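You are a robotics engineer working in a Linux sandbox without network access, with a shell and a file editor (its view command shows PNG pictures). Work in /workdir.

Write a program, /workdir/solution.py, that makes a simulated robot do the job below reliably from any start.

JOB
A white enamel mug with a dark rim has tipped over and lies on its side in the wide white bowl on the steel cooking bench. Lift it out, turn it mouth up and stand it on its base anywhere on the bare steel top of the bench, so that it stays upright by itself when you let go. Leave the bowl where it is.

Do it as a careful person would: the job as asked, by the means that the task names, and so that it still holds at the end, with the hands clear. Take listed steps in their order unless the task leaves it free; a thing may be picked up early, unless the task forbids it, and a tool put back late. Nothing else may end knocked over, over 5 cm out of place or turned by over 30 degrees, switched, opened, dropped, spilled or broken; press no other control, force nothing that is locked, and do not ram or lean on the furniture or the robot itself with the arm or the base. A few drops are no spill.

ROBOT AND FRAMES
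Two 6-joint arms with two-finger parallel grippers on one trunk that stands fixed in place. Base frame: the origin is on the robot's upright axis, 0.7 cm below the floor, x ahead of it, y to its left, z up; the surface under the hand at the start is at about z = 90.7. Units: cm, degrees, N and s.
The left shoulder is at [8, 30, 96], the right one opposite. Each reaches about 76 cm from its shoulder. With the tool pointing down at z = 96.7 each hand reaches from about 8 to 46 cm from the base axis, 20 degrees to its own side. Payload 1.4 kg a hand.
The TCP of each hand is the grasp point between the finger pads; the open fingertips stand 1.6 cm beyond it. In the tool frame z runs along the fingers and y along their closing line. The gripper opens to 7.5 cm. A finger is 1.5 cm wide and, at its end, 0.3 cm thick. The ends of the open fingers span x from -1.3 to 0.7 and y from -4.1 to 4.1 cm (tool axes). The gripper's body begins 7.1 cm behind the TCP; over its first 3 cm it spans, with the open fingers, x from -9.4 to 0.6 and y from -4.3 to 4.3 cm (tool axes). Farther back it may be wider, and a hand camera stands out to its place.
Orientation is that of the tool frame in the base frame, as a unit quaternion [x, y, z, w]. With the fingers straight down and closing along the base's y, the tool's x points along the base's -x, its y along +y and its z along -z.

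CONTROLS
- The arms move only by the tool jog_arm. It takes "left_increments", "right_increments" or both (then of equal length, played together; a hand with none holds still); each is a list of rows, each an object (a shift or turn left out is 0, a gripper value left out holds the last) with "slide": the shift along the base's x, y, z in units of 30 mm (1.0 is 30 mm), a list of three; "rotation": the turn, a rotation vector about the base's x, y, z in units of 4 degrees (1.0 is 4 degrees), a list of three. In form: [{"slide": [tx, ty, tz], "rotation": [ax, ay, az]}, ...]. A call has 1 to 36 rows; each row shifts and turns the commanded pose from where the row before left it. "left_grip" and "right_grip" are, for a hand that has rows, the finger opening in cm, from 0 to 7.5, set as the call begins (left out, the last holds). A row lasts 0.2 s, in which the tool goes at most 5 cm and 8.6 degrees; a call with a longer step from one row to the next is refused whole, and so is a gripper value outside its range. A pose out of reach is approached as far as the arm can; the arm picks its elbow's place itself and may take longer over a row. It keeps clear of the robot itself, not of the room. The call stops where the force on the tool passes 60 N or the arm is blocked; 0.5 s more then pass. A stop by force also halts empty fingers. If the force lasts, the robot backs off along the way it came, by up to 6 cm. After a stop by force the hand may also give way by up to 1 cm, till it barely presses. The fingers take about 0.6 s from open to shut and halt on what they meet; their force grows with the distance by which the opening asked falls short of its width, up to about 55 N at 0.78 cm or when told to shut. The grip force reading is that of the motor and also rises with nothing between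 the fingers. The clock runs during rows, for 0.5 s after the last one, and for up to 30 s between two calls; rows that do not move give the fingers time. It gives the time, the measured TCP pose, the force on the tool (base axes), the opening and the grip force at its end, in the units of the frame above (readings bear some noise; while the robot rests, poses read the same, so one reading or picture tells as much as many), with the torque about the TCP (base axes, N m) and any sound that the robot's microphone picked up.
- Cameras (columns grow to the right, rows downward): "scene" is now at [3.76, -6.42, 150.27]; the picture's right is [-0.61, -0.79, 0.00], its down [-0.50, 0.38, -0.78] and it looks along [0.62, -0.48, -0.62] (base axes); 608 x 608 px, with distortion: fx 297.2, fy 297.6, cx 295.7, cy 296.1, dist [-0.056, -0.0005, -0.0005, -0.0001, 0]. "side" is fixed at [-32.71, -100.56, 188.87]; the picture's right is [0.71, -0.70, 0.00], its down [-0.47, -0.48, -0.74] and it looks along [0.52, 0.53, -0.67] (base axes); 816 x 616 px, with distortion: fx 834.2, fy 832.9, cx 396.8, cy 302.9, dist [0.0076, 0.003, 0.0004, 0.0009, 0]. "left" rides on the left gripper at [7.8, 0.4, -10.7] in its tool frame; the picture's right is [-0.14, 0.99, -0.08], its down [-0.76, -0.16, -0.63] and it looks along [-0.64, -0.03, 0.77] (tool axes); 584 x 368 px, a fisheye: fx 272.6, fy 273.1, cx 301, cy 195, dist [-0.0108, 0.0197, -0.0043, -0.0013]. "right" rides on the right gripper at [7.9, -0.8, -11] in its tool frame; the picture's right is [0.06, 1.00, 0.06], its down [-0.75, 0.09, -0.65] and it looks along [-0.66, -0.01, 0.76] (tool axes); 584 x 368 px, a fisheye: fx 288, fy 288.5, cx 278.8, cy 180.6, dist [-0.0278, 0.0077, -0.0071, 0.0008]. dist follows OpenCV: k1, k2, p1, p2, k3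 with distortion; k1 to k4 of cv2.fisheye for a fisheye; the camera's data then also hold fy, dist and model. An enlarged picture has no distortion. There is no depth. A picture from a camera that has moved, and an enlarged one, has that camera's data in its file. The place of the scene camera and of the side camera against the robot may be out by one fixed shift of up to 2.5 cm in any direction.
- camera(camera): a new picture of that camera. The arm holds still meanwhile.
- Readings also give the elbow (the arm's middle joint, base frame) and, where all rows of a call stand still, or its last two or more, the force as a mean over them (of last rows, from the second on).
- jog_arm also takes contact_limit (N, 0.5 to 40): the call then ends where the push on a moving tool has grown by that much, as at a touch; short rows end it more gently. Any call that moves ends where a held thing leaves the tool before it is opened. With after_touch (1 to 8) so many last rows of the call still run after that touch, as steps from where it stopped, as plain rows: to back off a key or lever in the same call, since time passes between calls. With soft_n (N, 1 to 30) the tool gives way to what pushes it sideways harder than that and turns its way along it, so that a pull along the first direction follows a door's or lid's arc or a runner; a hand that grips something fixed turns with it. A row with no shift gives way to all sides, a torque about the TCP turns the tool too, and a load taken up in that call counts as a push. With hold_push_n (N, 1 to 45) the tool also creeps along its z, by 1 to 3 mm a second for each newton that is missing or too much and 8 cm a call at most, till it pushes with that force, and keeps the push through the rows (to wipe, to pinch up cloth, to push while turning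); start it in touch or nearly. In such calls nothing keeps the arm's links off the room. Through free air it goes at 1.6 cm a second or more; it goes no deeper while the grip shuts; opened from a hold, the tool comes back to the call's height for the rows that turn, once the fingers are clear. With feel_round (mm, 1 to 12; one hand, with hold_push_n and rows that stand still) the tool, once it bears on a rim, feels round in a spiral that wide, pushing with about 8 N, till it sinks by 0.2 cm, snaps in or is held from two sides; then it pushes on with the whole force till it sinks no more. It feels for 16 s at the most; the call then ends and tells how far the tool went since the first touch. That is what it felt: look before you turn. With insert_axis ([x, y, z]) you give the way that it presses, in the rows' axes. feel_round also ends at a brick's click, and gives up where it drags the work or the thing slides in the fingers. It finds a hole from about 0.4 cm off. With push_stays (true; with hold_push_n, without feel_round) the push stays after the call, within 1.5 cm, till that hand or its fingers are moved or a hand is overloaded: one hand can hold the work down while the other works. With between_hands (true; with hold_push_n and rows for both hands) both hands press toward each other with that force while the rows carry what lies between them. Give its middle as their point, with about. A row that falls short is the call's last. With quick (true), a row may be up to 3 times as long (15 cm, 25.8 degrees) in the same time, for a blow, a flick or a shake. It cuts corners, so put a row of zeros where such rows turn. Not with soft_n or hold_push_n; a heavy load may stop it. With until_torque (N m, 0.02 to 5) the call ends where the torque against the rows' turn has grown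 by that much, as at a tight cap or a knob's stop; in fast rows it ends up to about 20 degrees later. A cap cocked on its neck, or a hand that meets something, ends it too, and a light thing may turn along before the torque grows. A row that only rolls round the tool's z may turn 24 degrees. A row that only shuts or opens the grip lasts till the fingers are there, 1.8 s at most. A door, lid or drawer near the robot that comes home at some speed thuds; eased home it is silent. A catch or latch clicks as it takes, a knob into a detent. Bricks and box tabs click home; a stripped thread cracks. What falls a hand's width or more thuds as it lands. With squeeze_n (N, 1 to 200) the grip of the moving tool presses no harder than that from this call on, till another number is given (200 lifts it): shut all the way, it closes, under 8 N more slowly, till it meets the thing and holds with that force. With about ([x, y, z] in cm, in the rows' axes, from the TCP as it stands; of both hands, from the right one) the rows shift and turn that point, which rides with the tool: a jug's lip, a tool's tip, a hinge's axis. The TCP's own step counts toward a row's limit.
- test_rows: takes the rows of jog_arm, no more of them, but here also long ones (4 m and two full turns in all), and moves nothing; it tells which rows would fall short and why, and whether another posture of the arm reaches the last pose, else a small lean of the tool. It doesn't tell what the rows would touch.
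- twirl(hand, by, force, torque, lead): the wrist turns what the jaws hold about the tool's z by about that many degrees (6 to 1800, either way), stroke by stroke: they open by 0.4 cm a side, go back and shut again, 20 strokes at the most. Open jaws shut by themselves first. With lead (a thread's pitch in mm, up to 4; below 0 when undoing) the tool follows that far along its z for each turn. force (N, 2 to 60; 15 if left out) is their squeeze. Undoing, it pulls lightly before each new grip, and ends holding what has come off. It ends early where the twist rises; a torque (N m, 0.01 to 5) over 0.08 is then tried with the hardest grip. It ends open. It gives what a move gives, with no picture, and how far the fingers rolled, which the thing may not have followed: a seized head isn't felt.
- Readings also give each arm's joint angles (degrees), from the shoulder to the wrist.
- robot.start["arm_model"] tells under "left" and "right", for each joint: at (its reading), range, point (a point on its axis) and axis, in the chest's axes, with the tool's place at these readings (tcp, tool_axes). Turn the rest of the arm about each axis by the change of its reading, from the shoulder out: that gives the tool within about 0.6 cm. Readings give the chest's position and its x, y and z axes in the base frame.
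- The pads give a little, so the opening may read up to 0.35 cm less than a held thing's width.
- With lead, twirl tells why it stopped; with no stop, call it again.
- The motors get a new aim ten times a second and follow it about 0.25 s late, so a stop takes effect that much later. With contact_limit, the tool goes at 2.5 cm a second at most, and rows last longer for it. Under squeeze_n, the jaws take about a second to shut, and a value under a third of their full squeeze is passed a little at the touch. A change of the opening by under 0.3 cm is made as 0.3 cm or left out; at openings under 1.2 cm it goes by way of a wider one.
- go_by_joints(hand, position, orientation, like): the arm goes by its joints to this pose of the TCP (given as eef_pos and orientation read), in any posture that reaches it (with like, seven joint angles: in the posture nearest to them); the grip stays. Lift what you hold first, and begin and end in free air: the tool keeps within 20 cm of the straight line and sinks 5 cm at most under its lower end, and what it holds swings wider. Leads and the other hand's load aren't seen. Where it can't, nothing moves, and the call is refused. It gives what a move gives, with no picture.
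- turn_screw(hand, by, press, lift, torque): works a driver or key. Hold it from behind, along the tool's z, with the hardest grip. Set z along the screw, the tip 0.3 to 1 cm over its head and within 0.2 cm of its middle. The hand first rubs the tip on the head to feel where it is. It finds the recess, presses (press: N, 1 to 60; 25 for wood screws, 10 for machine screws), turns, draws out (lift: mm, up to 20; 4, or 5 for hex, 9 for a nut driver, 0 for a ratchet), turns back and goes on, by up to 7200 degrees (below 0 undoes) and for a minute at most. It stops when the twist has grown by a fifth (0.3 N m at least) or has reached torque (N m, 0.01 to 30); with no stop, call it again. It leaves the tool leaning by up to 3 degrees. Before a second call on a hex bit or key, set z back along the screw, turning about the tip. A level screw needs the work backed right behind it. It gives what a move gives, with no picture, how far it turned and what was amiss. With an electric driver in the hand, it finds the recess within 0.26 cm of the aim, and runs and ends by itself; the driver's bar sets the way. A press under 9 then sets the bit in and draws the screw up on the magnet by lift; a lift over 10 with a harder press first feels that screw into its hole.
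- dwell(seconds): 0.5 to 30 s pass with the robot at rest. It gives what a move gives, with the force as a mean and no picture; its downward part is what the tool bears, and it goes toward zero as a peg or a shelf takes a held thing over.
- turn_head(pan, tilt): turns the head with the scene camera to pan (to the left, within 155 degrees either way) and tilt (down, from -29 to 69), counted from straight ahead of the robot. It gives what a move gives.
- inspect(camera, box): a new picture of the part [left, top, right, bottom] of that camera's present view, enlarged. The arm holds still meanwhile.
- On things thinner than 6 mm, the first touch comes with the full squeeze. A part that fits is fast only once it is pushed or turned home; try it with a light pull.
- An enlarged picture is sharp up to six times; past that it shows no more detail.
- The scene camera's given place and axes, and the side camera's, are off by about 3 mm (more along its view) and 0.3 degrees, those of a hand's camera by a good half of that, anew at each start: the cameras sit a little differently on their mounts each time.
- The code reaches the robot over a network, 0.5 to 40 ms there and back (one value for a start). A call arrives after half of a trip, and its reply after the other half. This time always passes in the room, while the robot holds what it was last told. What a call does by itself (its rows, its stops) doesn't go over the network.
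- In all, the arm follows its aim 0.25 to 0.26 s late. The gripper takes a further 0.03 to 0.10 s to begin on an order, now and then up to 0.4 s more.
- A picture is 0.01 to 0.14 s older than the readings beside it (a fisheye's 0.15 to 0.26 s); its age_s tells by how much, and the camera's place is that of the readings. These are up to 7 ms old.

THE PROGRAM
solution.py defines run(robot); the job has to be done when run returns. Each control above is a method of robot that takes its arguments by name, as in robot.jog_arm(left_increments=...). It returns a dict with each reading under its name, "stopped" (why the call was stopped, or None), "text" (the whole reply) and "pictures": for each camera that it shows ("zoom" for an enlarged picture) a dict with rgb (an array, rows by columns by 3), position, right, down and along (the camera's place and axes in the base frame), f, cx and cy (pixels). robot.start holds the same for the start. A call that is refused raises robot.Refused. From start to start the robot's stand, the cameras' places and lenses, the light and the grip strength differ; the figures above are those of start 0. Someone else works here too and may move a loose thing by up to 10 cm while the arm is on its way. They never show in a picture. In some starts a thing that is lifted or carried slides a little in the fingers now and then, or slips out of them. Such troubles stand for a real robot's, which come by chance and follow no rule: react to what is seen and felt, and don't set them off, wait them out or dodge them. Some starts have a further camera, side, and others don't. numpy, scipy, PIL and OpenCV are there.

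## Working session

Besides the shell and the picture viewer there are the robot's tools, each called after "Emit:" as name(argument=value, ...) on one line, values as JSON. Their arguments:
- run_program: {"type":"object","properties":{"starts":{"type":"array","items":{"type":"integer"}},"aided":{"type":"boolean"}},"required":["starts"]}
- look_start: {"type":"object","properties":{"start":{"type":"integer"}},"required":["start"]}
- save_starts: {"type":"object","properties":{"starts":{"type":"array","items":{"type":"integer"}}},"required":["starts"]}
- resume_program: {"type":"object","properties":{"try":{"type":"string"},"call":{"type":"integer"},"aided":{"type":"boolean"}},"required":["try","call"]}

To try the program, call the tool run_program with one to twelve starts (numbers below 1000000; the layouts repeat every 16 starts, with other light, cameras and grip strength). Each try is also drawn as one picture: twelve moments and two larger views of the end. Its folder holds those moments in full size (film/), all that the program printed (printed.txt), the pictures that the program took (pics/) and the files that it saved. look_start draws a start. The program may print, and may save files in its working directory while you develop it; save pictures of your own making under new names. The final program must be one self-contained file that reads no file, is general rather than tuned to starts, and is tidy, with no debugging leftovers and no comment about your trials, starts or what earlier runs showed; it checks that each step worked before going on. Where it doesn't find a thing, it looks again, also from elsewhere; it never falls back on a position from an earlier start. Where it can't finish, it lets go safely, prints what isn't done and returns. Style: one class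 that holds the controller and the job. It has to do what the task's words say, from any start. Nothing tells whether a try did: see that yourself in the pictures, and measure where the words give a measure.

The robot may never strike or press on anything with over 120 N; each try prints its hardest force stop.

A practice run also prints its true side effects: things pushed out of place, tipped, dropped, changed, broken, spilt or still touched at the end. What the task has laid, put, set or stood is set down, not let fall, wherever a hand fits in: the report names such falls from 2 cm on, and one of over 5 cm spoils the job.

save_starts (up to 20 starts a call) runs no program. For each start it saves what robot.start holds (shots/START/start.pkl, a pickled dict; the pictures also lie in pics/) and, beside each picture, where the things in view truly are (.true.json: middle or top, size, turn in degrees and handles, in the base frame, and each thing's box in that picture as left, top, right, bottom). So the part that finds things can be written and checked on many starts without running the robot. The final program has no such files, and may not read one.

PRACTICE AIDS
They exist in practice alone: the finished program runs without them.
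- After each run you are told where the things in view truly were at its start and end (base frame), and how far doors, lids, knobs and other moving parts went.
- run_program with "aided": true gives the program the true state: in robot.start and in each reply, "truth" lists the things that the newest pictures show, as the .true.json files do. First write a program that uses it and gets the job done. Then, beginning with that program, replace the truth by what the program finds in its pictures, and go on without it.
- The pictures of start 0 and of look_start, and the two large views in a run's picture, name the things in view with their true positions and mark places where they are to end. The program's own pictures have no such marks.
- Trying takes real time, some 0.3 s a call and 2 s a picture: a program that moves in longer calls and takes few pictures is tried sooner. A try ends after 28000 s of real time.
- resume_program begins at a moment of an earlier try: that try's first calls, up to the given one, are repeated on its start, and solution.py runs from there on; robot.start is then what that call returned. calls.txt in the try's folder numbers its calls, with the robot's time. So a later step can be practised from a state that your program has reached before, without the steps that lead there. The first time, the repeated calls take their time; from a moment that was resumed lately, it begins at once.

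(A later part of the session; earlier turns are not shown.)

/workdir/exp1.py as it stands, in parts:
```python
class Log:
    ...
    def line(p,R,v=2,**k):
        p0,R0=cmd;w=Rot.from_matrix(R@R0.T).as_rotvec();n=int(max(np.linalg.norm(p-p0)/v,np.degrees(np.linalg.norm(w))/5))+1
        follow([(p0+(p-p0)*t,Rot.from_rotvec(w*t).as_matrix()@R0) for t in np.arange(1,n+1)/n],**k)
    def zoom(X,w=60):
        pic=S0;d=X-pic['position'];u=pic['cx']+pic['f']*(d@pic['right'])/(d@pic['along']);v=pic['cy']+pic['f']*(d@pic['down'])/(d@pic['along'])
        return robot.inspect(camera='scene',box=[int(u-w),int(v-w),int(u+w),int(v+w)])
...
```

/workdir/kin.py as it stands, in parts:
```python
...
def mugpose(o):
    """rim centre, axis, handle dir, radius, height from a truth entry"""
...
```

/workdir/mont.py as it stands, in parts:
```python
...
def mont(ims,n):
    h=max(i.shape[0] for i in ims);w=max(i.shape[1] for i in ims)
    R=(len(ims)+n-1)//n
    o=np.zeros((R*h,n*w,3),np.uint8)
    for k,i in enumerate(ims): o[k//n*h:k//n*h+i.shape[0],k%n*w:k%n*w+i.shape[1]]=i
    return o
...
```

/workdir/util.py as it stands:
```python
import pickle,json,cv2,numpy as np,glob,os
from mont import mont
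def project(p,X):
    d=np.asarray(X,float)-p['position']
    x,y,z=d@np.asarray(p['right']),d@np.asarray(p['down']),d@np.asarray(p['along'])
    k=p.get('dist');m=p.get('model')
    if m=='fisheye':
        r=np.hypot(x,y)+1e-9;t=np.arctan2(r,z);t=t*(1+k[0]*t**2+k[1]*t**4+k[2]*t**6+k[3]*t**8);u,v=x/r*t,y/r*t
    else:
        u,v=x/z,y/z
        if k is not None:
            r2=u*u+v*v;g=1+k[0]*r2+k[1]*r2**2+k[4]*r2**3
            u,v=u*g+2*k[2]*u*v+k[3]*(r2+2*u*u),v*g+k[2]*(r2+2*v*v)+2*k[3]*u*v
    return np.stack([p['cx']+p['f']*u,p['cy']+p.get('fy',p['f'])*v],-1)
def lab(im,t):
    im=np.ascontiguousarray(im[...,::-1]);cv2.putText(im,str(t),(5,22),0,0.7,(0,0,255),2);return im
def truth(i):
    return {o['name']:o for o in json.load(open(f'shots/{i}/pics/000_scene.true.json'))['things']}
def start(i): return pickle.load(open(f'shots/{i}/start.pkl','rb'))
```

```bash
cd /workdir && cat runs/003_start0/out.txt runs/003_start3/out.txt | cut -c1-170; cat > show.py <<'E'
import sys;from util import *
d=sys.argv[1];pat=sys.argv[2];sc=float(sys.argv[3]);n=int(sys.argv[4])
fs=sorted(f for p in pat.split(',') for f in glob.glob(f'runs/{d}/pics/*{p}*.png') if '/000_' not in f)
cv2.imwrite('tmp/show.png',mont([lab(cv2.resize(cv2.imread(f)[...,::-1],None,fx=sc,fy=sc,interpolation=cv2.INTER_AREA),os.path.basename(f)[:3]) for f in fs],n))
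E
python3 show.py 003_start0 zoom .7 4; cp tmp/show.png tmp/a.png;python3 show.py 003_start0 right .8 4
```

```text
t 0.8 err [ 0.    0.03 -0.17] [-0.    0.    0.11] dq [ 0.04 -0.08  0.47 -0.39 -0.   -0.07] [-1.6, 1.7, -2.5] 7.51 0.0 None 
t 7.1 err [-0.04  0.03  0.05] [0.14 0.5  0.21] dq [ 0.04  0.22 -0.49  0.64  0.03 -0.39] [0.5, 2.0, 0.3] 7.51 0.0 None 
right 13.167759979146766 20 -1 12.0 [  5.13  13.88 120.74 -20.59  47.55 -65.83] [-46.29  10.86  94.18  59.48 -12.82 -38.71]
t 18.9 err [-0.18 -0.19 -0.46] [ 0.19  0.65 -0.06] dq [-0.25 -0.15  0.66  0.43 -0.39  0.46] [-3.4, -2.2, -1.8] 7.51 0.0 None 
t 20.3 err [0.02 0.02 0.36] [ 0.11 -0.48 -0.35] dq [ 0.06 -0.12 -0.6   0.54  0.38  0.36] [0.0, 1.8, 1.8] 7.51 0.1 None 
t 21.4 err [-0.08 -0.03  0.38] [ 0.16 -0.15 -0.09] dq [-0.02 -0.57 -0.35  0.94  0.    0.25] [-1.0, 0.5, 2.1] 3.51 0.2 None 
t 23.6 err [-0.2   0.06  0.41] [ 0.08 -0.6  -0.26] dq [ 0.17 -0.74  0.17  0.17  0.38  0.29] [-4.3, 0.6, 0.9] 3.48 0.0 None 
t 24.6 err [-0.06  0.08  0.14] [ 0.1  -0.23  0.23] dq [ 0.08 -0.41  0.26 -0.07 -0.17  0.02] [-1.8, 1.3, 0.1] 0.67 54.9 None 
t 27.6 err [ 0.16  0.09 -1.5 ] [-0.1   2.48  0.52] dq [ 0.01  1.05  0.89  0.42 -0.52 -0.16] [-0.9, 0.1, -3.9] 0.67 54.6 None 
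t 31.4 err [-0.08  0.07 -0.28] [-0.24  0.52  0.08] dq [ 0.29 -0.34  1.03 -0.52  0.58  0.07] [-3.3, 5.9, -8.0] 0.64 55.5 None 
t 33.2 err [-0.12  0.09  0.12] [-0.4   0.3   0.29] dq [ 0.2  -0.37  0.15  0.18  0.46 -0.22] [0.5, 0.2, 0.3] 0.64 55.7 None 
t 34.0 err [-0.19  0.13  0.07] [-0.37  0.53  0.17] dq [ 0.24 -0.39  0.27  0.24  0.63 -0.11] [-0.5, 0.1, 2.0] 0.64 55.0 None 
t 34.7 err [-0.16  0.13  0.09] [-0.37  0.53  0.17] dq [ 0.27 -0.35  0.17  0.29  0.64 -0.07] [-1.3, 1.0, -1.3] 0.64 54.9 None 
t 35.4 err [-0.2   0.03  0.19] [-0.36  0.41  0.06] dq [ 0.07 -0.31 -0.08  0.46  0.53 -0.14] [1.3, -1.7, 2.6] 0.64 55.2 None 
t 36.2 err [-0.18  0.07  0.61] [-0.03  0.17  0.12] dq [-0.07 -0.29 -1.06  1.5   0.09 -0.23] [2.6, -5.0, 6.6] 0.64 55.4 None 
t 36.9 err [-0.16  0.04  1.05] [-0.39 -0.17  0.06] dq [-0.08 -0.71 -1.49  1.85  0.1  -0.17] [2.1, -4.2, 8.7] 0.64 54.9 None 
t 37.8 err [-0.14 -0.12  1.4 ] [-1.1  -0.83 -0.06] dq [-0.23 -1.39 -1.36  1.42  0.1  -0.21] [-0.7, -0.3, 6.7] 0.67 55.0 None 
t 38.5 err [-0.11 -0.34  1.66] [-1.33 -1.29 -0.21] dq [-0.53 -1.51 -1.73  1.45 -0.11 -0.3 ] [-0.4, -3.8, 10.2] 0.67 54.9 None 
t 39.5 err [-0.25 -0.11  0.23] [-0.24 -0.29 -0.15] dq [-0.45 -0.57  0.2   0.06 -0.12 -0.29] [-2.4, -0.7, 2.4] 3.48 0.0 None 
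t 42.2 err [0.04 0.1  0.12] [-0.46 -0.05 -0.19] dq [ 0.31 -0.43  0.28 -0.32  0.39  0.42] [-2.0, 2.8, -4.5] 3.48 0.1 None 
t 1.8 err [ 0.01  0.02 -0.56] [ 0.12  0.8  -0.  ] dq [-0.02  0.71  0.49 -0.4  -0.11 -0.02] [-3.6, -0.7, -3.9] 7.49 0.0 None 
t 7.5 err [-0.03 -0.02  0.15] [0.17 0.41 0.02] dq [-0.2   0.36 -0.8   0.85 -0.28  0.03] [1.2, 0.3, 0.3] 7.49 0.1 None 
left 8.525751095832092 50 1 -28.0 [-9.95 50.44 62.94 -2.26 52.4  91.43] [ 3.38 44.82 55.54 29.79  4.5   3.79]
t 20.3 err [-0.09  0.19  0.05] [-0.1   0.24  0.63] dq [ 0.09 -0.53  0.68 -0.44 -0.45 -0.62] [-9.1, 0.0, -4.2] 7.49 0.0 None 
t 21.6 err [-0.16  0.1   0.8 ] [-0.16 -0.83  0.14] dq [ 0.08 -0.96  0.34 -0.4  -0.01 -0.22] [1.2, 0.8, 2.8] 7.49 0.1 None 
t 22.8 err [-0.45  0.11  0.39] [-0.1  -0.54 -0.1 ] dq [ 0.09 -1.29  1.68 -0.89  0.19  0.07] [-11.4, 1.6, -1.4] 3.51 0.1 None 
t 24.9 err [-0.08  0.25  1.17] [-0.26 -1.86  0.08] dq [ 0.22 -1.27  1.03 -1.51  0.11  0.18] [-9.0, 2.8, -1.0] 3.51 0.0 None 
t 25.8 err [-0.1   0.16  0.75] [-0.19 -0.82 -0.02] dq [ 0.15 -0.84  0.49 -0.47  0.18  0.03] [-3.2, 1.6, -0.1] 0.0 44.5 None 
t 28.8 err [-0.34 -0.33  0.5 ] [-0.19 -0.57 -0.11] dq [-0.38 -1.64  2.49 -1.67 -0.22 -0.29] [-11.8, 0.9, -4.0] 0.0 44.4 None 
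t 34.1 err [-0.1  -0.35  0.51] [ 0.22 -0.47 -0.42] dq [-0.38 -0.35 -0.37  0.26 -0.09  0.17] [6.6, -0.7, 4.6] 0.0 44.6 None 
t 35.9 err [-0.31 -0.    0.93] [ 0.37 -0.58 -0.22] dq [-0.03 -1.35  0.58  0.21 -0.08  0.38] [-2.1, 0.3, 1.4] 0.0 44.4 None 
t 36.6 err [-0.14 -0.08  0.8 ] [ 0.27 -0.47 -0.27] dq [-0.1  -0.71 -0.3   0.55 -0.03  0.3 ] [-5.9, 0.5, -1.3] 0.0 44.6 None 
t 37.3 err [-0.1   0.01  0.76] [ 0.33 -0.32 -0.12] dq [-0.05 -0.43 -0.79  0.91 -0.15  0.28] [4.8, -0.2, 2.0] 0.0 44.2 None 
t 38.0 err [-0.14  0.07  0.37] [ 0.23 -0.06 -0.16] dq [ 0.05 -0.4  -0.12  0.47  0.02  0.32] [3.5, 1.4, 0.9] 0.0 44.2 None 
t 38.8 err [-0.03  0.03  0.45] [ 0.23 -0.06 -0.16] dq [-0.   -0.05 -0.91  0.91 -0.02  0.28] [3.3, 1.4, 2.0] 0.0 44.4 None 
t 39.5 err [-0.08  0.1   0.24] [ 0.29  0.2  -0.01] dq [ 0.03  0.01 -0.69  0.88 -0.17  0.26] [4.0, 0.6, 2.1] 0.0 44.1 None 
t 40.2 err [-0.1   0.04  0.12] [ 0.29  0.2  -0.01] dq [-0.04 -0.09 -0.24  0.52 -0.22  0.22] [3.4, 0.7, 0.9] 0.0 44.6 None 
t 40.9 err [0.06 0.07 0.49] [ 0.23 -0.21 -0.17] dq [ 0.04  0.01 -1.    0.79  0.02  0.3 ] [2.0, 0.2, 2.6] 0.0 44.6 None 
t 41.8 err [0.04 0.06 0.49] [ 0.23 -0.06 -0.16] dq [ 0.03  0.1  -1.25  1.11 -0.    0.3 ] [2.2, 1.0, -0.4] 3.51 0.0 None 
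t 44.3 err [ 0.24 -0.1  -0.84] [0.17 1.33 0.04] dq [-0.22  1.82 -1.86  1.35 -0.37  0.02] [-6.1, -1.2, -5.2] 3.51 0.1 None 
```

View /workdir/tmp/a.png

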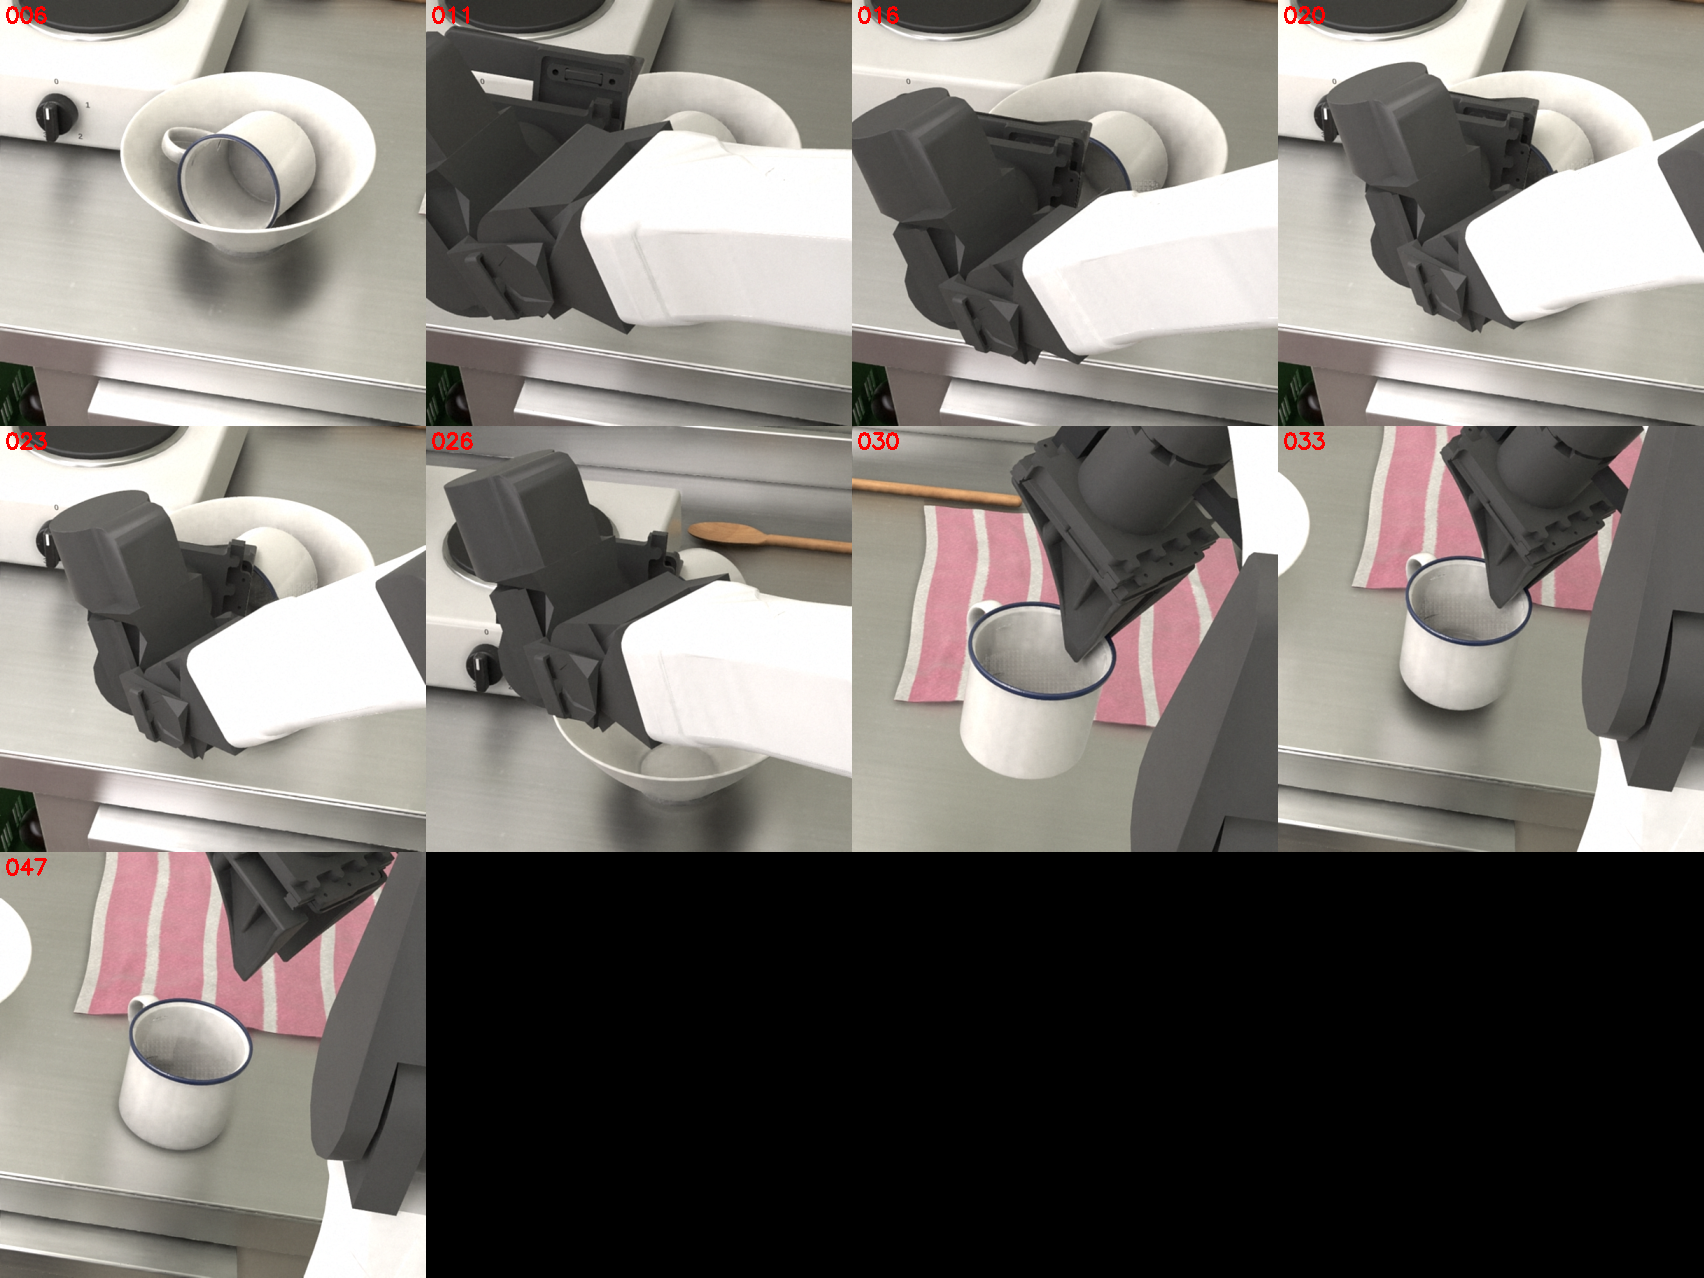

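View /workdir/tmp/show.png

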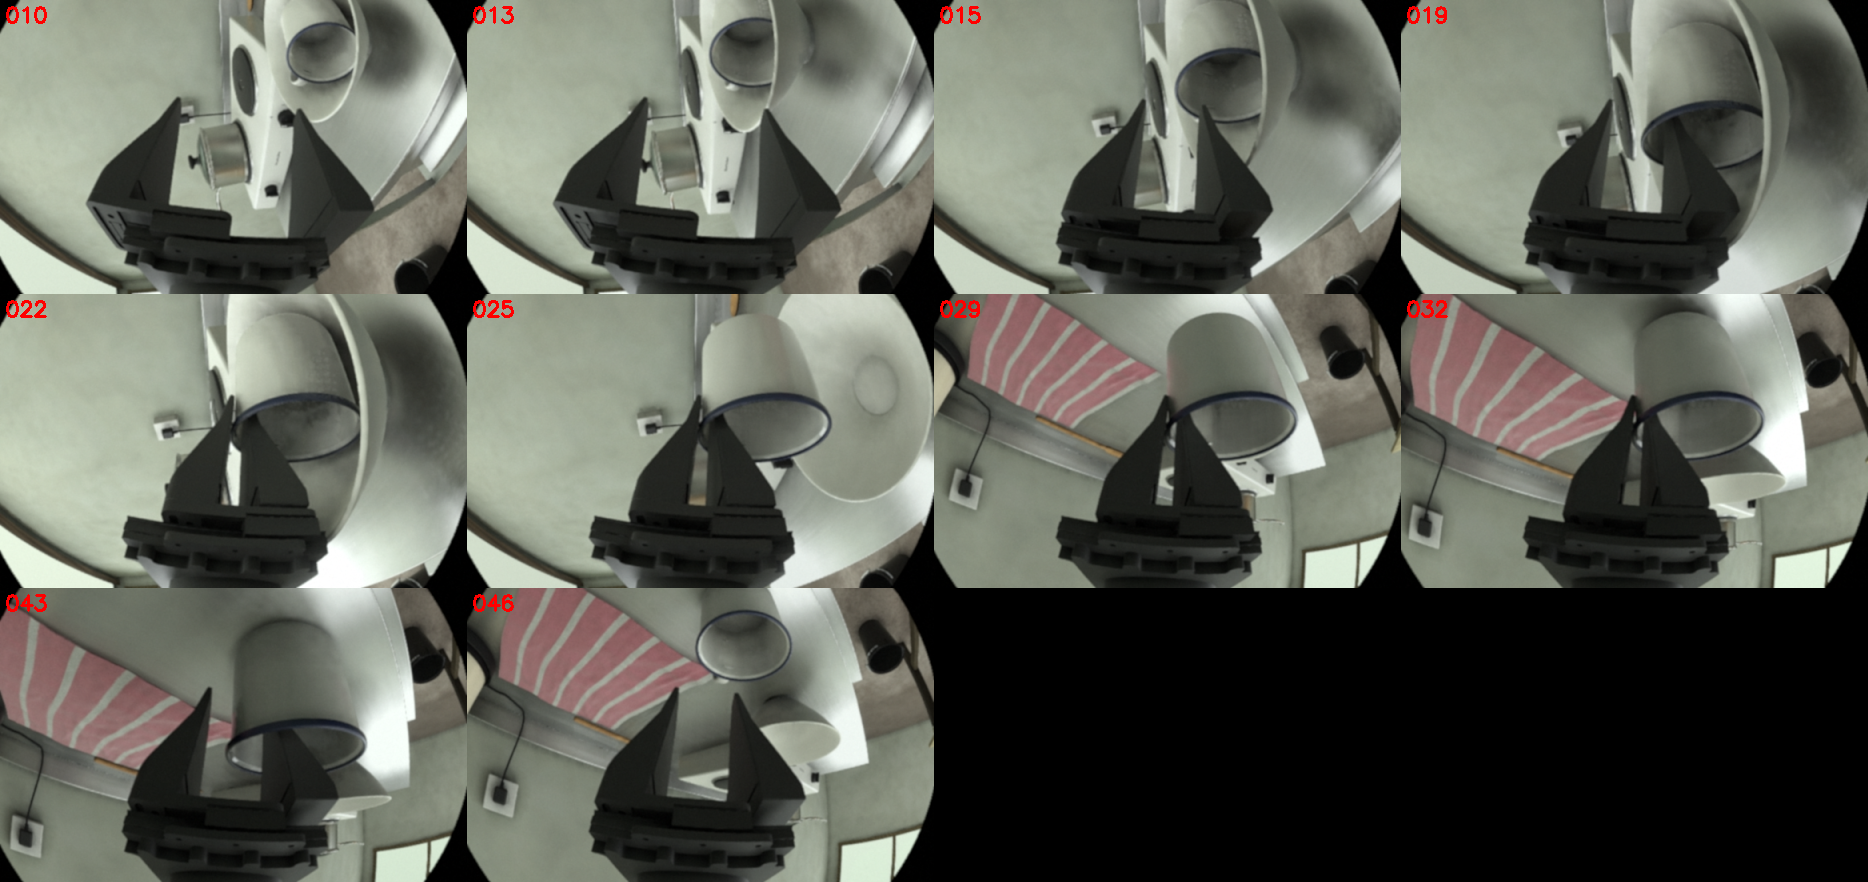

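```bash
cd /workdir && python3 - <<'E'
from util import *
fs=sorted(glob.glob('runs/003_start3/pics/*left.png'))[1:6];fz=sorted(glob.glob('runs/003_start3/pics/*zoom.png'))
cv2.imwrite('tmp/show.png',mont([cv2.imread(f) for f in fs]+[cv2.imread(fz[3])[60:428,:584]],3))
E
```

```text
(no output)
```

View /workdir/tmp/show.png

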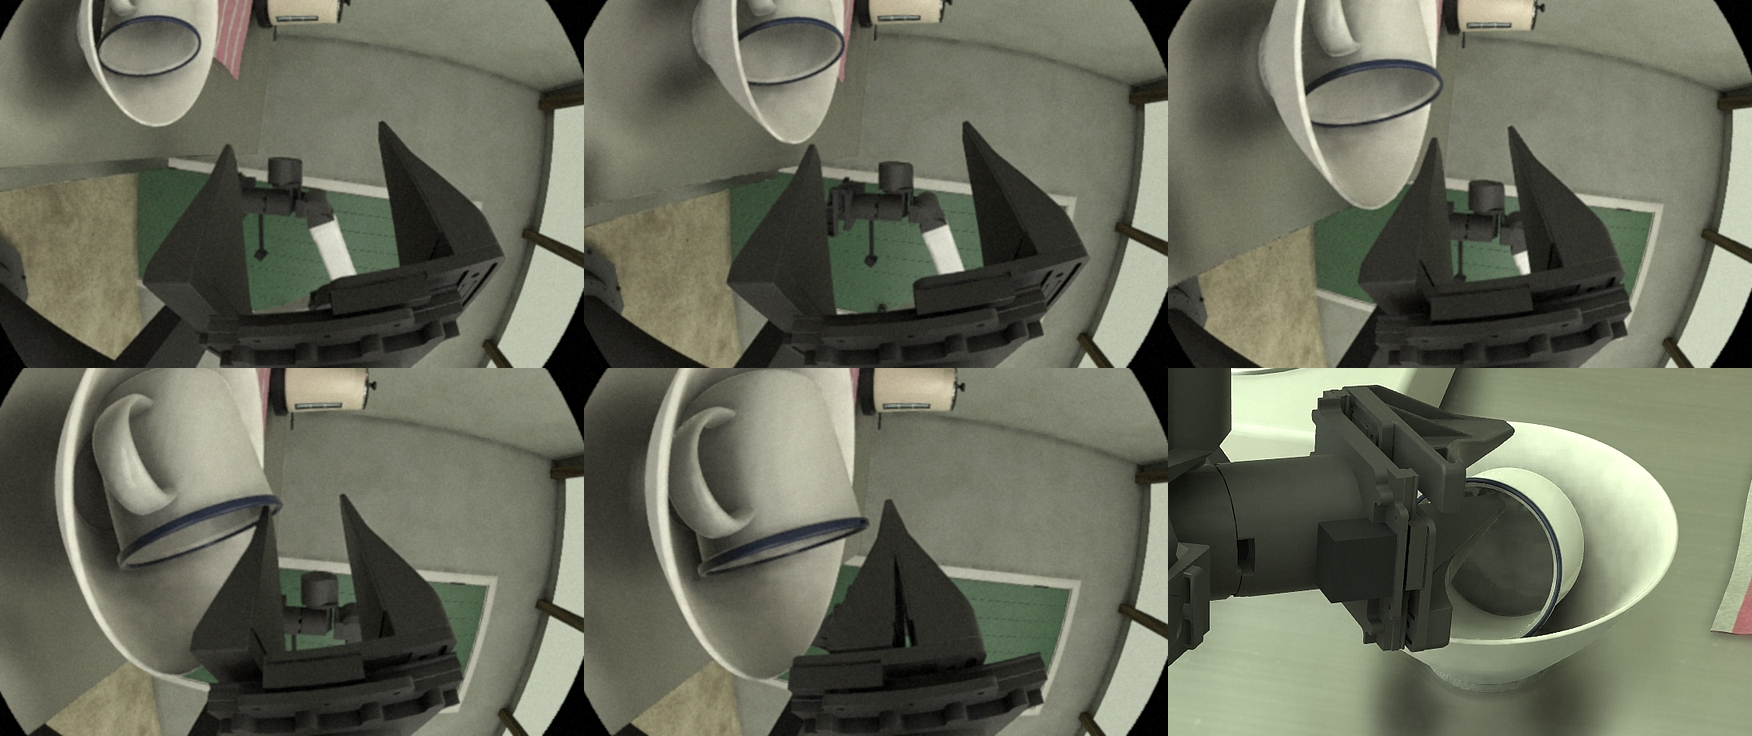

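```bash
cd /workdir && python3 - <<'E'
from util import *;from kin import *
L=[]
for i,h,sg in((0,'left',1),(0,'right',-1),(3,'left',1)):
    s=start(i);p=s['pictures'][h];P=np.array(s[h+'_eef_pos']);R=Rot.from_quat(s[h+'_orientation']).as_matrix()
    x,z=np.meshgrid(np.arange(-11,3,1/30),np.arange(3,-10,-1/30))
    X=P+np.stack([x,x*0+sg*3.755,z],-1)@R.T
    q=project(p,X).astype(np.float32);im=(255*(cv2.remap(p['rgb'],q[...,0],q[...,1],cv2.INTER_CUBIC)/255.)**.5).astype(np.uint8)
    im=lab(im,'');
    for k in range(0,15): cv2.line(im,(k*30,0),(k*30,400),(0,0,255) if k==11 else (0,200,0),1);cv2.line(im,(0,k*30),(430,k*30),(0,0,255) if k==3 else (0,200,0),1)
    L.append(im)
cv2.imwrite('tmp/a.png',mont(L,3))
def blue(im):
    f=np.log(cv2.GaussianBlur(im.astype(np.float32),(0,0),1.0)+12)
    b=f[...,2]-(f[...,0]+f[...,1])/2
    return b-np.median(b)
L=[]
for f in ['003_start0/pics/006_zoom','003_start0/pics/010_right','003_start0/pics/032_right','003_start3/pics/006_zoom','003_start3/pics/010_left','003_start3/pics/005_scene']:
    im=cv2.imread('runs/'+f+'.png')[...,::-1]
    b=blue(im);o=np.clip(b*400+60,0,255).astype(np.uint8)
    if o.shape[0]>400:o=o[80:448,:584]
    L.append(np.dstack([o]*3))
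cv2.imwrite('tmp/show.png',mont(L,3))
for i in range(16):
    if i==14: continue
    s=start(i)
    o=[]
    for h in('left','right'):
        p=s['pictures'][h];P=np.array(s[h+'_eef_pos']);R=Rot.from_quat(s[h+'_orientation']).as_matrix()
        o+=[np.round((p['position']-P)@R,1),np.round(p['along']@R,2),p['f'],p['rgb'].shape[:2]]
    print(i,*o)
E
```

```text
0 [  7.8   0.4 -10.8] [-0.64 -0.03  0.77] 272.6 (368, 584) [  7.9  -0.9 -10.8] [-0.66 -0.    0.75] 288.0 (368, 584)
1 [  7.9   0.3 -11. ] [-0.66 -0.03  0.75] 296.6 (368, 584) [  8.4  -0.5 -10.7] [-0.63  0.07  0.78] 285.8 (368, 584)
2 [  8.2   1.4 -11.2] [-0.56 -0.12  0.82] 292.4 (368, 584) [  8.3  -0.4 -11. ] [-0.62  0.02  0.78] 295.4 (368, 584)
3 [  8.4   0.3 -10.7] [-0.66 -0.11  0.74] 287.5 (368, 584) [  8.7  -0.6 -10.8] [-0.58  0.02  0.81] 305.1 (368, 584)
4 [  8.1   1.1 -11.2] [-0.6  -0.04  0.8 ] 292.6 (368, 584) [  8.7  -1.2 -11. ] [-0.56  0.12  0.82] 294.6 (368, 584)
5 [  8.6   0.5 -10.9] [-0.65 -0.09  0.75] 299.8 (368, 584) [  7.8  -0.3 -10.7] [-0.59  0.11  0.8 ] 277.9 (368, 584)
6 [  7.7   0.7 -10.9] [-0.65 -0.11  0.75] 279.3 (368, 584) [  8.5  -0.7 -10.9] [-0.64  0.08  0.77] 301.1 (368, 584)
7 [  8.7   0.5 -11.1] [-0.61 -0.06  0.79] 293.8 (368, 584) [  8.3  -0.8 -10.6] [-0.68  0.01  0.74] 304.7 (368, 584)
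8 [  7.7   0.6 -10.7] [-0.65 -0.    0.76] 279.5 (368, 584) [  7.7  -0.9 -10.6] [-0.66  0.02  0.75] 297.3 (368, 584)
9 [  7.6   0.9 -10.9] [-0.59 -0.02  0.81] 310.3 (368, 584) [  8.4  -1.3 -10.6] [-0.55  0.1   0.83] 303.1 (368, 584)
10 [  7.6   0.6 -10.7] [-0.58 -0.03  0.81] 308.2 (368, 584) [  7.7  -1.  -10.7] [-0.66  0.02  0.75] 293.9 (368, 584)
11 [  7.9   1.1 -11. ] [-0.55 -0.12  0.83] 294.9 (368, 584) [  8.8  -0.4 -11. ] [-0.64 -0.01  0.77] 299.8 (368, 584)
12 [  8.6   1.  -11. ] [-0.59 -0.08  0.8 ] 318.0 (368, 584) [  7.9  -1.1 -10.6] [-0.57  0.02  0.82] 286.6 (368, 584)
13 [  8.    1.  -11.1] [-0.55 -0.12  0.83] 295.0 (368, 584) [  7.7  -0.3 -10.5] [-0.63  0.08  0.77] 279.4 (368, 584)
15 [  8.1   1.4 -10.9] [-0.66 -0.13  0.74] 293.8 (368, 584) [  8.7  -0.6 -11. ] [-0.55  0.01  0.84] 312.8 (368, 584)
```

View /workdir/tmp/a.png

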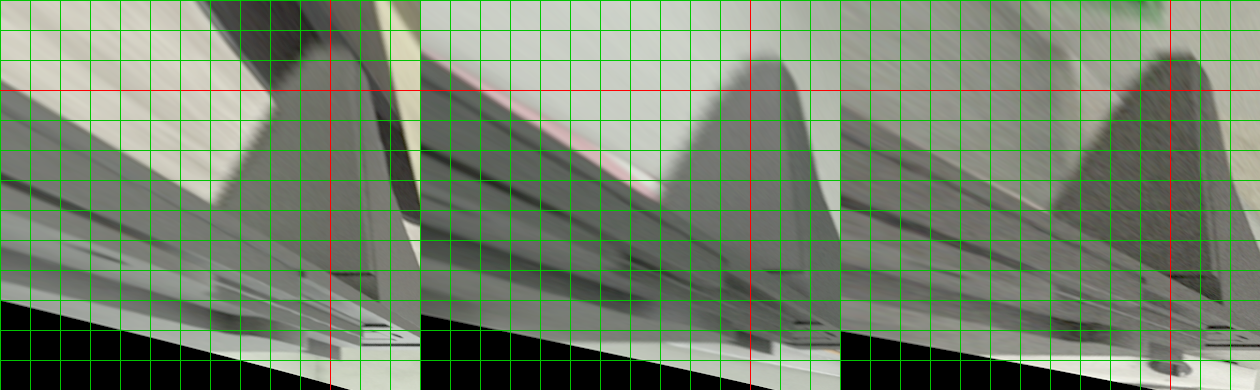

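View /workdir/tmp/show.png

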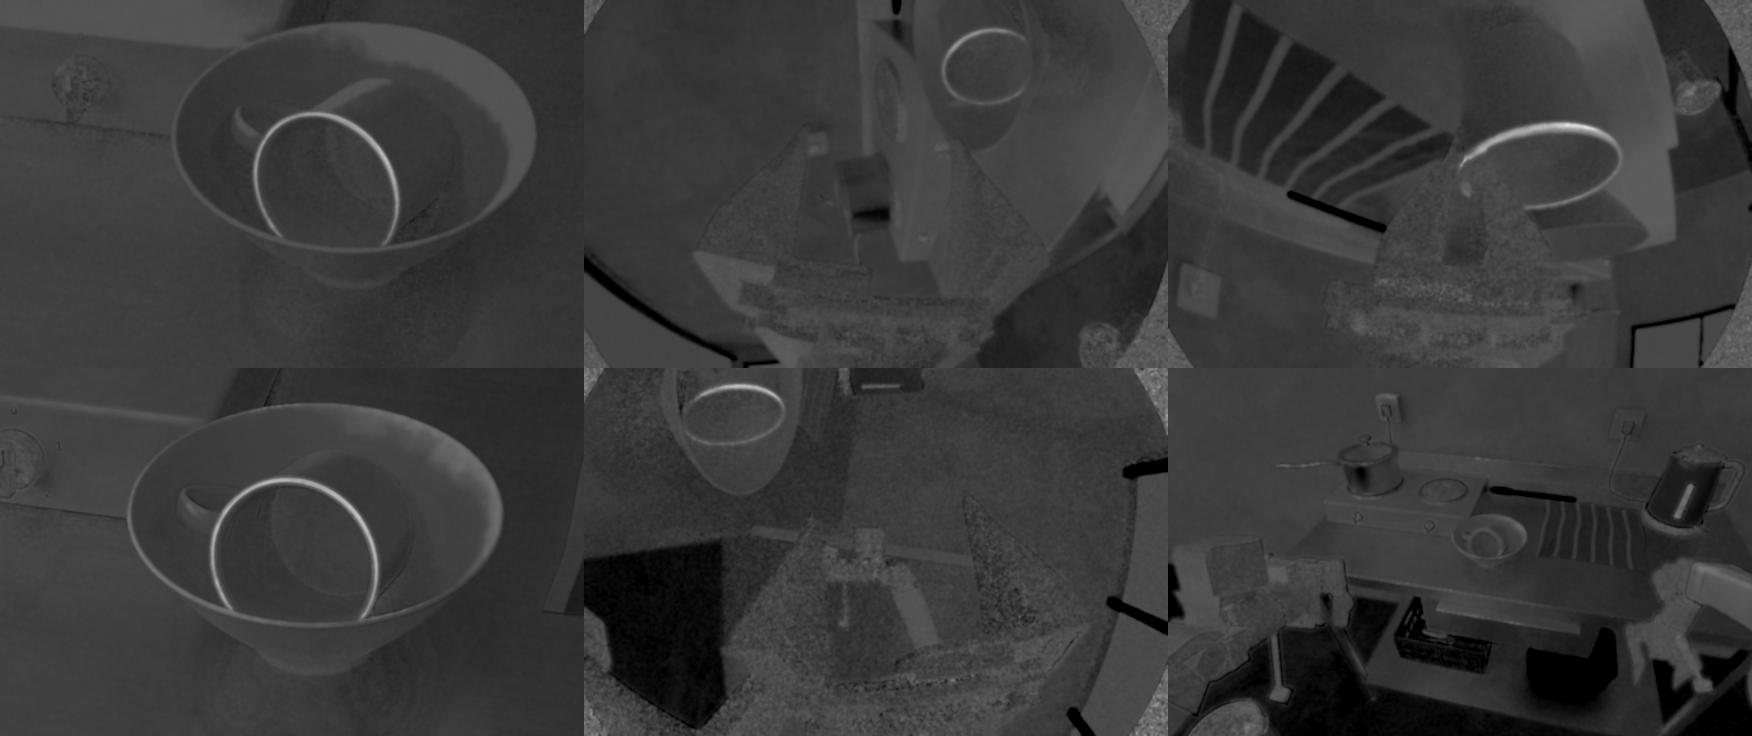

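```bash
cd /workdir && cat > vis.py <<'E'
import numpy as np, cv2
from scipy.optimize import least_squares
from scipy.spatial.transform import Rotation as Rot
from util import project
UP=np.array([0,0,1.])
def unit(v): return v/np.linalg.norm(v,axis=-1,keepdims=True)
def rays(pic,px):
    K=np.array([[pic['f'],0,pic['cx']],[0,pic.get('fy',pic['f']),pic['cy']],[0,0,1.]])
    px=np.asarray(px,float).reshape(-1,1,2);k=np.asarray(pic.get('dist',np.zeros(5)),float)
    u=(cv2.fisheye if pic.get('model')=='fisheye' else cv2).undistortPoints(px,K,k).reshape(-1,2)
    return unit(u[:,:1]*pic['right']+u[:,1:]*pic['down']+pic['along'])
def across(n):
    u=unit(np.cross(n,UP if abs(n[2])<.9 else [1.,0,0]));return u,np.cross(n,u)
def circle(c,n,r,k=120):
    u,v=across(n);t=np.linspace(0,2*np.pi,k,endpoint=False)[:,None]
    return c+r*(np.cos(t)*u+np.sin(t)*v)
def rim_pixels(rgb):
    f=np.log(cv2.GaussianBlur(rgb.astype(np.float32),(0,0),.8)+12)
    light=(f[...,0]+f[...,1])/2;blue=f[...,2]-light
    best=np.zeros(blue.shape,np.float32);out=np.zeros(blue.shape+(5,),np.float32)
    for s in(1.5,2.3,3.5):
        D=[]
        for m in(blue,-light):
            gy,gx=np.gradient(cv2.GaussianBlur(m,(0,0),s));xy,xx=np.gradient(gx);yy=np.gradient(gy,axis=0)
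            D.append(np.array([gx,gy,xx,xy,yy]))
        gx,gy,xx,xy,yy=D[0]+.15*D[1]
        t=.5*np.arctan2(-2*xy,yy-xx);nx,ny=np.cos(t),np.sin(t)
        b,d=[-(m[2]*nx*nx+2*m[3]*nx*ny+m[4]*ny*ny)*s*s for m in D]
        st=b+.15*d;off=(gx*nx+gy*ny)*s*s/np.maximum(st,1e-6)
        k=st>best;best[k]=st[k];out[k]=np.stack([nx,ny,off,b,d],-1)[k]
    nx,ny,off,b,d=np.moveaxis(out,-1,0)
    ok=(np.abs(off)<.7)&(b>.022)&(d>.03)
    n,lab,stats,_=cv2.connectedComponentsWithStats(ok.astype(np.uint8))
    ok&=stats[lab,4]>=14
    y,x=np.nonzero(ok)
    return np.c_[x+(off*nx)[ok],y+(off*ny)[ok]],np.c_[nx[ok],ny[ok]],b[ok],lab[ok]
def misfit(eye,d,c,n,r):
    e=unit(circle(c,n,r,180)-eye);k=np.argmax(d@e.T,1)
    side=unit(np.cross(e,np.roll(e,-1,0)-np.roll(e,1,0)))
    return np.sum(d*side[k],1)
def cone_poses(Q):
    w,V=np.linalg.eigh(Q)
    if np.sum(w>0)==1: w,V=-w[::-1],V[:,::-1]
    if not(w[0]<0<w[1]): return []
    l3,l2,l1=w;g,h=np.sqrt((l1-l2)/(l1-l3)),np.sqrt((l2-l3)/(l1-l3))
    return [((s*l3*g*V[:,2]+l1*h*V[:,0])/np.sqrt(-l1*l3),s*g*V[:,2]+h*V[:,0]) for s in(1,-1)]
def find_rim(pic,accept=lambda c:True,radius=4.1,seed=0):
    px,nm,w,lab=rim_pixels(pic['rgb'])
    if len(px)<40: return None
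    d=rays(pic,px);side=unit(rays(pic,px+nm)-d);eye=pic['position'];rng=np.random.default_rng(seed)
    A=np.c_[d*d,2*d[:,[0,0,1]]*d[:,[1,2,2]]]
    def cone(k):
        mid=unit(d[k].mean(0));B=np.array([*across(mid),mid]);B[:2]/=np.std(d[k]@B[:2].T)+1e-9
        e=d[k]@B.T;A=np.c_[e*e,2*e[:,[0,0,1]]*e[:,[1,2,2]]]
        q=np.linalg.eigh(A.T@A)[1][:,0];Q=B.T@q[[0,3,4,3,1,5,4,5,2]].reshape(3,3)@B
        g=d@Q;v=np.sum(g*d,1);g=g-v[:,None]*d;gn=np.linalg.norm(g,axis=1)+1e-12
        return Q,(np.abs(v)/(2*gn)*pic['f']<1.5)&(np.abs(np.sum(g*side,1))/gn>.93)
    best=None
    for _ in range(250):
        i=rng.choice(len(d),p=w**2/np.sum(w**2))
        near=(lab==lab[i])|(np.linalg.norm(px-px[i],axis=1)<rng.choice([0,60,120,200]))
        k=rng.choice(np.flatnonzero(near),6,p=w[near]/w[near].sum(),replace=False)
        Q,ok=cone(k)
        for _ in range(3):
            if ok.sum()>=30: Q,ok=cone(ok)
        if ok.sum()<40: continue
        mid=d[ok].mean(0)
        P=[(eye+c*np.sign(c@mid)*radius,-n*np.sign(n@mid)) for c,n in cone_poses(Q)]
        if not P or not accept(P[0][0]): continue
        e=unit(circle(*P[0],radius,36)-eye);cover=len(set(np.argmax(d[ok]@e.T,1)))/36
        sc=w[ok].sum()*cover
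        if best is None or sc>best['score']: best=dict(score=sc,cover=cover,eye=eye,rays=d[ok],poses=P,f=pic['f'],px=px[ok],all=px,w=w[ok].mean())
    return best
def refine(v,c,n,r):
    u,w=across(n)
    s=least_squares(lambda x:misfit(v['eye'],v['rays'],c+x[:3],unit(n+x[3]*u+x[4]*w),r)*v['f'],np.zeros(5),loss='soft_l1',f_scale=.5)
    return c+s.x[:3],unit(n+s.x[3]*u+s.x[4]*w),np.sqrt(np.mean(s.fun**2))
E
cat > ana1.py <<'E'
import sys,time
from util import *;from kin import *;from vis import *
np.set_printoptions(precision=2,suppress=True,linewidth=200)
ims=[]
for run in sys.argv[1:]:
    L=pickle.load(open(f'runs/{run}/log.pkl','rb'));S={}
    for j,(n,k,o) in enumerate(L):
        S.update(o)
        if n not in('camera','inspect') or (n=='camera' and k['camera']=='scene'): continue
        pic=list(o['pictures'].values())[0];tr=o['truth'];tr=tr['things'] if isinstance(tr,dict) else tr
        m=[t for t in tr if t['name']=='enamel mug']
        if not m: continue
        c,a,hx,r,h,_=mugpose(m[0]);c=c-a*.22;r-=.22
        t=time.time();v=find_rim(pic,radius=r,accept=lambda x:np.linalg.norm(x-c)<10);t=time.time()-t
        if v is None: print(j,'none');continue
        cc,nn=max(v['poses'],key=lambda p:p[1]@a);cc,nn,e=refine(v,cc,nn,r)
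        ex=''
        if n=='camera':
            H=k['camera'];P=np.array(S[H+'_eef_pos']);R=Rot.from_quat(S[H+'_orientation']).as_matrix();ex=f'intool {(cc-P)@R} {nn@R}'
        print(j,k['camera'],'cov %.2f w %.2f rms %.2f t %.1f'%(v['cover'],v['w'],e,t),'dc',cc-c,'dn',np.degrees(np.cross(a,nn)).round(1),'d %.0f'%np.linalg.norm(c-v['eye']),ex)
E
python3 ana1.py 003_start0 003_start3
```

```text
5 scene cov 0.78 w 0.08 rms 0.32 t 0.3 dc [-1.8   0.4   3.84] dn [-0.5 -0.1 -0.3] d 77 
8 right cov 0.67 w 0.04 rms 0.37 t 0.2 dc [-1.19  0.42  1.03] dn [-1.4  0.5 -3.3] d 25 intool [ 2.19  8.25 10.06] [-0.39  0.03 -0.92]
9 none
11 right cov 0.61 w 0.04 rms 0.48 t 0.2 dc [-1.02  0.19  0.25] dn [ 0.   1.3 -3.8] d 21 intool [1.98 4.05 8.04] [-0.4  -0.01 -0.92]
13 right cov 0.64 w 0.05 rms 0.34 t 0.2 dc [-0.69 -0.    0.19] dn [ 0.1  1.2 -3.4] d 17 intool [0.91 4.   3.55] [-0.4  -0.01 -0.92]
14 scene cov 0.25 w 0.08 rms 0.27 t 0.2 dc [-2.97  1.81  5.13] dn [ 6.2 -0.5  9.8] d 77 
16 right cov 0.47 w 0.06 rms 0.34 t 0.2 dc [-0.44  0.   -0.02] dn [ 0.3  1.1 -2.8] d 14 intool [-0.13  4.11 -0.9 ] [-0.39 -0.02 -0.92]
17 none
19 right cov 0.56 w 0.06 rms 0.47 t 0.2 dc [-0.55  0.02  0.09] dn [-0.2  0.8 -3.1] d 14 intool [-0.07  3.44 -0.84] [-0.4   0.03 -0.92]
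20 none
22 right cov 0.69 w 0.08 rms 0.28 t 0.2 dc [-0.4   0.01  0.32] dn [ 0.1  0.8 -2.4] d 14 intool [-0.22  3.43 -0.69] [-0.39  0.04 -0.92]
23 none
25 right cov 0.72 w 0.08 rms 0.48 t 0.2 dc [-0.36  0.26 -0.07] dn [-1.6  3.2 -0.2] d 14 intool [-0.16  3.42 -0.62] [-0.38  0.08 -0.92]
26 scene cov 0.92 w 0.13 rms 0.42 t 0.3 dc [-0.32  0.31  2.74] dn [-1.  -0.2  0. ] d 63 
28 right cov 0.81 w 0.08 rms 0.42 t 0.2 dc [-0.29  0.19  0.02] dn [-0.9  2.  -0.1] d 14 intool [-0.23  3.46 -0.59] [-0.37  0.08 -0.92]
29 scene cov 0.92 w 0.11 rms 0.29 t 0.3 dc [-0.49  0.52  3.32] dn [ 0.2 -0.9  0.1] d 73 
38 right cov 0.69 w 0.08 rms 0.58 t 0.2 dc [-0.37  0.25 -0.05] dn [-1.3  2.9  0. ] d 13 intool [-0.85  3.27 -2.21] [-0.39  0.02 -0.92]
40 right cov 1.00 w 0.05 rms 0.34 t 0.2 dc [-0.98  0.09  0.46] dn [-0.6  3.8  0. ] d 20 intool [1.66 2.88 7.07] [-0.4   0.01 -0.91]
41 scene cov 1.00 w 0.11 rms 0.28 t 0.3 dc [-0.58  0.67  3.48] dn [-0.2 -0.6  0. ] d 74 
5 scene cov 0.75 w 0.09 rms 0.45 t 0.3 dc [-2.78  0.39  4.03] dn [-0.3 -0.6 -0.5] d 81 
8 left cov 0.81 w 0.06 rms 0.29 t 0.2 dc [-0.92  1.18 -0.82] dn [-0.6  4.1 -4. ] d 24 intool [  5.2  -10.7    9.78] [-0.71  0.06 -0.7 ]
9 scene cov 0.75 w 0.09 rms 0.29 t 0.3 dc [-2.43  0.44  3.78] dn [-0.  -0.6  0.3] d 81 
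11 left cov 0.75 w 0.06 rms 0.31 t 0.2 dc [-0.62  1.81 -1.11] dn [-0.   4.4 -2.8] d 21 intool [ 4.06 -6.09  7.23] [-0.73  0.09 -0.68]
13 left cov 0.81 w 0.07 rms 0.29 t 0.2 dc [ 0.08  1.64 -1.15] dn [-0.3  4.6 -3.5] d 17 intool [ 2.65 -5.32  3.22] [-0.72  0.09 -0.69]
14 scene cov 0.64 w 0.09 rms 0.33 t 0.3 dc [-2.28  0.45  3.66] dn [ 0.  -0.3  0.2] d 81 
16 left cov 0.75 w 0.08 rms 0.20 t 0.2 dc [ 0.48  1.64 -1.18] dn [-0.7  5.3 -3.1] d 15 intool [ 0.76 -5.24 -0.35] [-0.73  0.24 -0.64]
17 scene cov 0.50 w 0.07 rms 0.44 t 0.3 dc [-2.7   0.5   3.93] dn [ 0.8 -0.1  1.6] d 81 
19 left cov 0.78 w 0.07 rms 0.18 t 0.2 dc [ 0.43  1.29 -1.25] dn [-0.8  5.7 -3.9] d 15 intool [ 0.18 -5.46 -0.63] [-0.74  0.16 -0.65]
20 scene cov 0.44 w 0.07 rms 0.46 t 0.2 dc [ 3.27  0.38 -0.28] dn [ -7.1  -2.3 -15.7] d 81 
22 left cov 0.86 w 0.08 rms 0.24 t 0.2 dc [-1.29  0.87  0.35] dn [-1.   5.4 -4.3] d 20 intool [  1.31 -14.57   0.64] [-0.74  0.15 -0.66]
23 scene cov 0.75 w 0.09 rms 0.38 t 0.3 dc [-2.8   0.46  4.13] dn [-0.4 -0.3 -0.8] d 81 
25 left cov 0.31 w 0.04 rms 0.51 t 0.2 dc [-3.99  1.83  2.69] dn [ -6.6 -27.7  -5.1] d 34 intool [  5.32 -22.89   7.81] [ 0.71  0.2  -0.67]
26 none
28 left cov 0.44 w 0.04 rms 0.47 t 0.2 dc [-5.63  7.39  0.06] dn [3.5 7.  5.6] d 29 intool [  4.24 -17.44  -1.85] [ 0.16 -0.01 -0.99]
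29 none
38 none
40 left cov 0.44 w 0.04 rms 0.50 t 0.2 dc [-4.63  5.19  0.94] dn [3.9 3.8 7.7] d 32 intool [  3.44 -19.51   3.27] [ 0.25 -0.04 -0.97]
41 none
```

Emit:
save_starts(starts=[16,17,18,19,20,21,22,23,24,25,26,27,28,29,30,31,35,39,42,46])

```text
shots/16: start.pkl, pics/000_scene.true.json, pics/000_right.true.json, pics/000_left.true.json, pics/000_side.true.json
shots/17: start.pkl, pics/000_scene.true.json, pics/000_right.true.json, pics/000_left.true.json, pics/000_side.true.json
shots/18: start.pkl, pics/000_scene.true.json, pics/000_right.true.json, pics/000_left.true.json, pics/000_side.true.json
shots/19: start.pkl, pics/000_scene.true.json, pics/000_right.true.json, pics/000_left.true.json, pics/000_side.true.json
shots/20: start.pkl, pics/000_scene.true.json, pics/000_right.true.json, pics/000_left.true.json, pics/000_side.true.json
shots/21: start.pkl, pics/000_scene.true.json, pics/000_right.true.json, pics/000_left.true.json, pics/000_side.true.json
shots/22: start.pkl, pics/000_scene.true.json, pics/000_right.true.json, pics/000_left.true.json, pics/000_side.true.json
shots/23: start.pkl, pics/000_scene.true.json, pics/000_right.true.json, pics/000_left.true.json, pics/000_side.true.json
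shots/24: start.pkl, pics/000_scene.true.json, pics/000_right.true.json, pics/000_left.true.json, pics/000_side.true.json
shots/25: start.pkl, pics/000_scene.true.json, pics/000_right.true.json, pics/000_left.true.json, pics/000_side.true.json
shots/26: start.pkl, pics/000_scene.true.json, pics/000_right.true.json, pics/000_left.true.json, pics/000_side.true.json
shots/27: start.pkl, pics/000_scene.true.json, pics/000_right.true.json, pics/000_left.true.json, pics/000_side.true.json
shots/28: start.pkl, pics/000_scene.true.json, pics/000_right.true.json, pics/000_left.true.json, pics/000_side.true.json
shots/29: start.pkl, pics/000_scene.true.json, pics/000_right.true.json, pics/000_left.true.json, pics/000_side.true.json
shots/30: start.pkl, pics/000_scene.true.json, pics/000_right.true.json, pics/000_left.true.json, pics/000_side.true.json
shots/31: start.pkl, pics/000_scene.true.json, pics/000_right.true.json, pics/000_left.true.json, pics/000_side.true.json
shots/35: start.pkl, pics/000_scene.true.json, pics/000_right.true.json, pics/000_left.true.json, pics/000_side.true.json
shots/39: start.pkl, pics/000_scene.true.json, pics/000_right.true.json, pics/000_left.true.json, pics/000_side.true.json
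shots/42: start.pkl, pics/000_scene.true.json, pics/000_right.true.json, pics/000_left.true.json, pics/000_side.true.json
shots/46: start.pkl, pics/000_scene.true.json, pics/000_right.true.json, pics/000_left.true.json, pics/000_side.true.json
```

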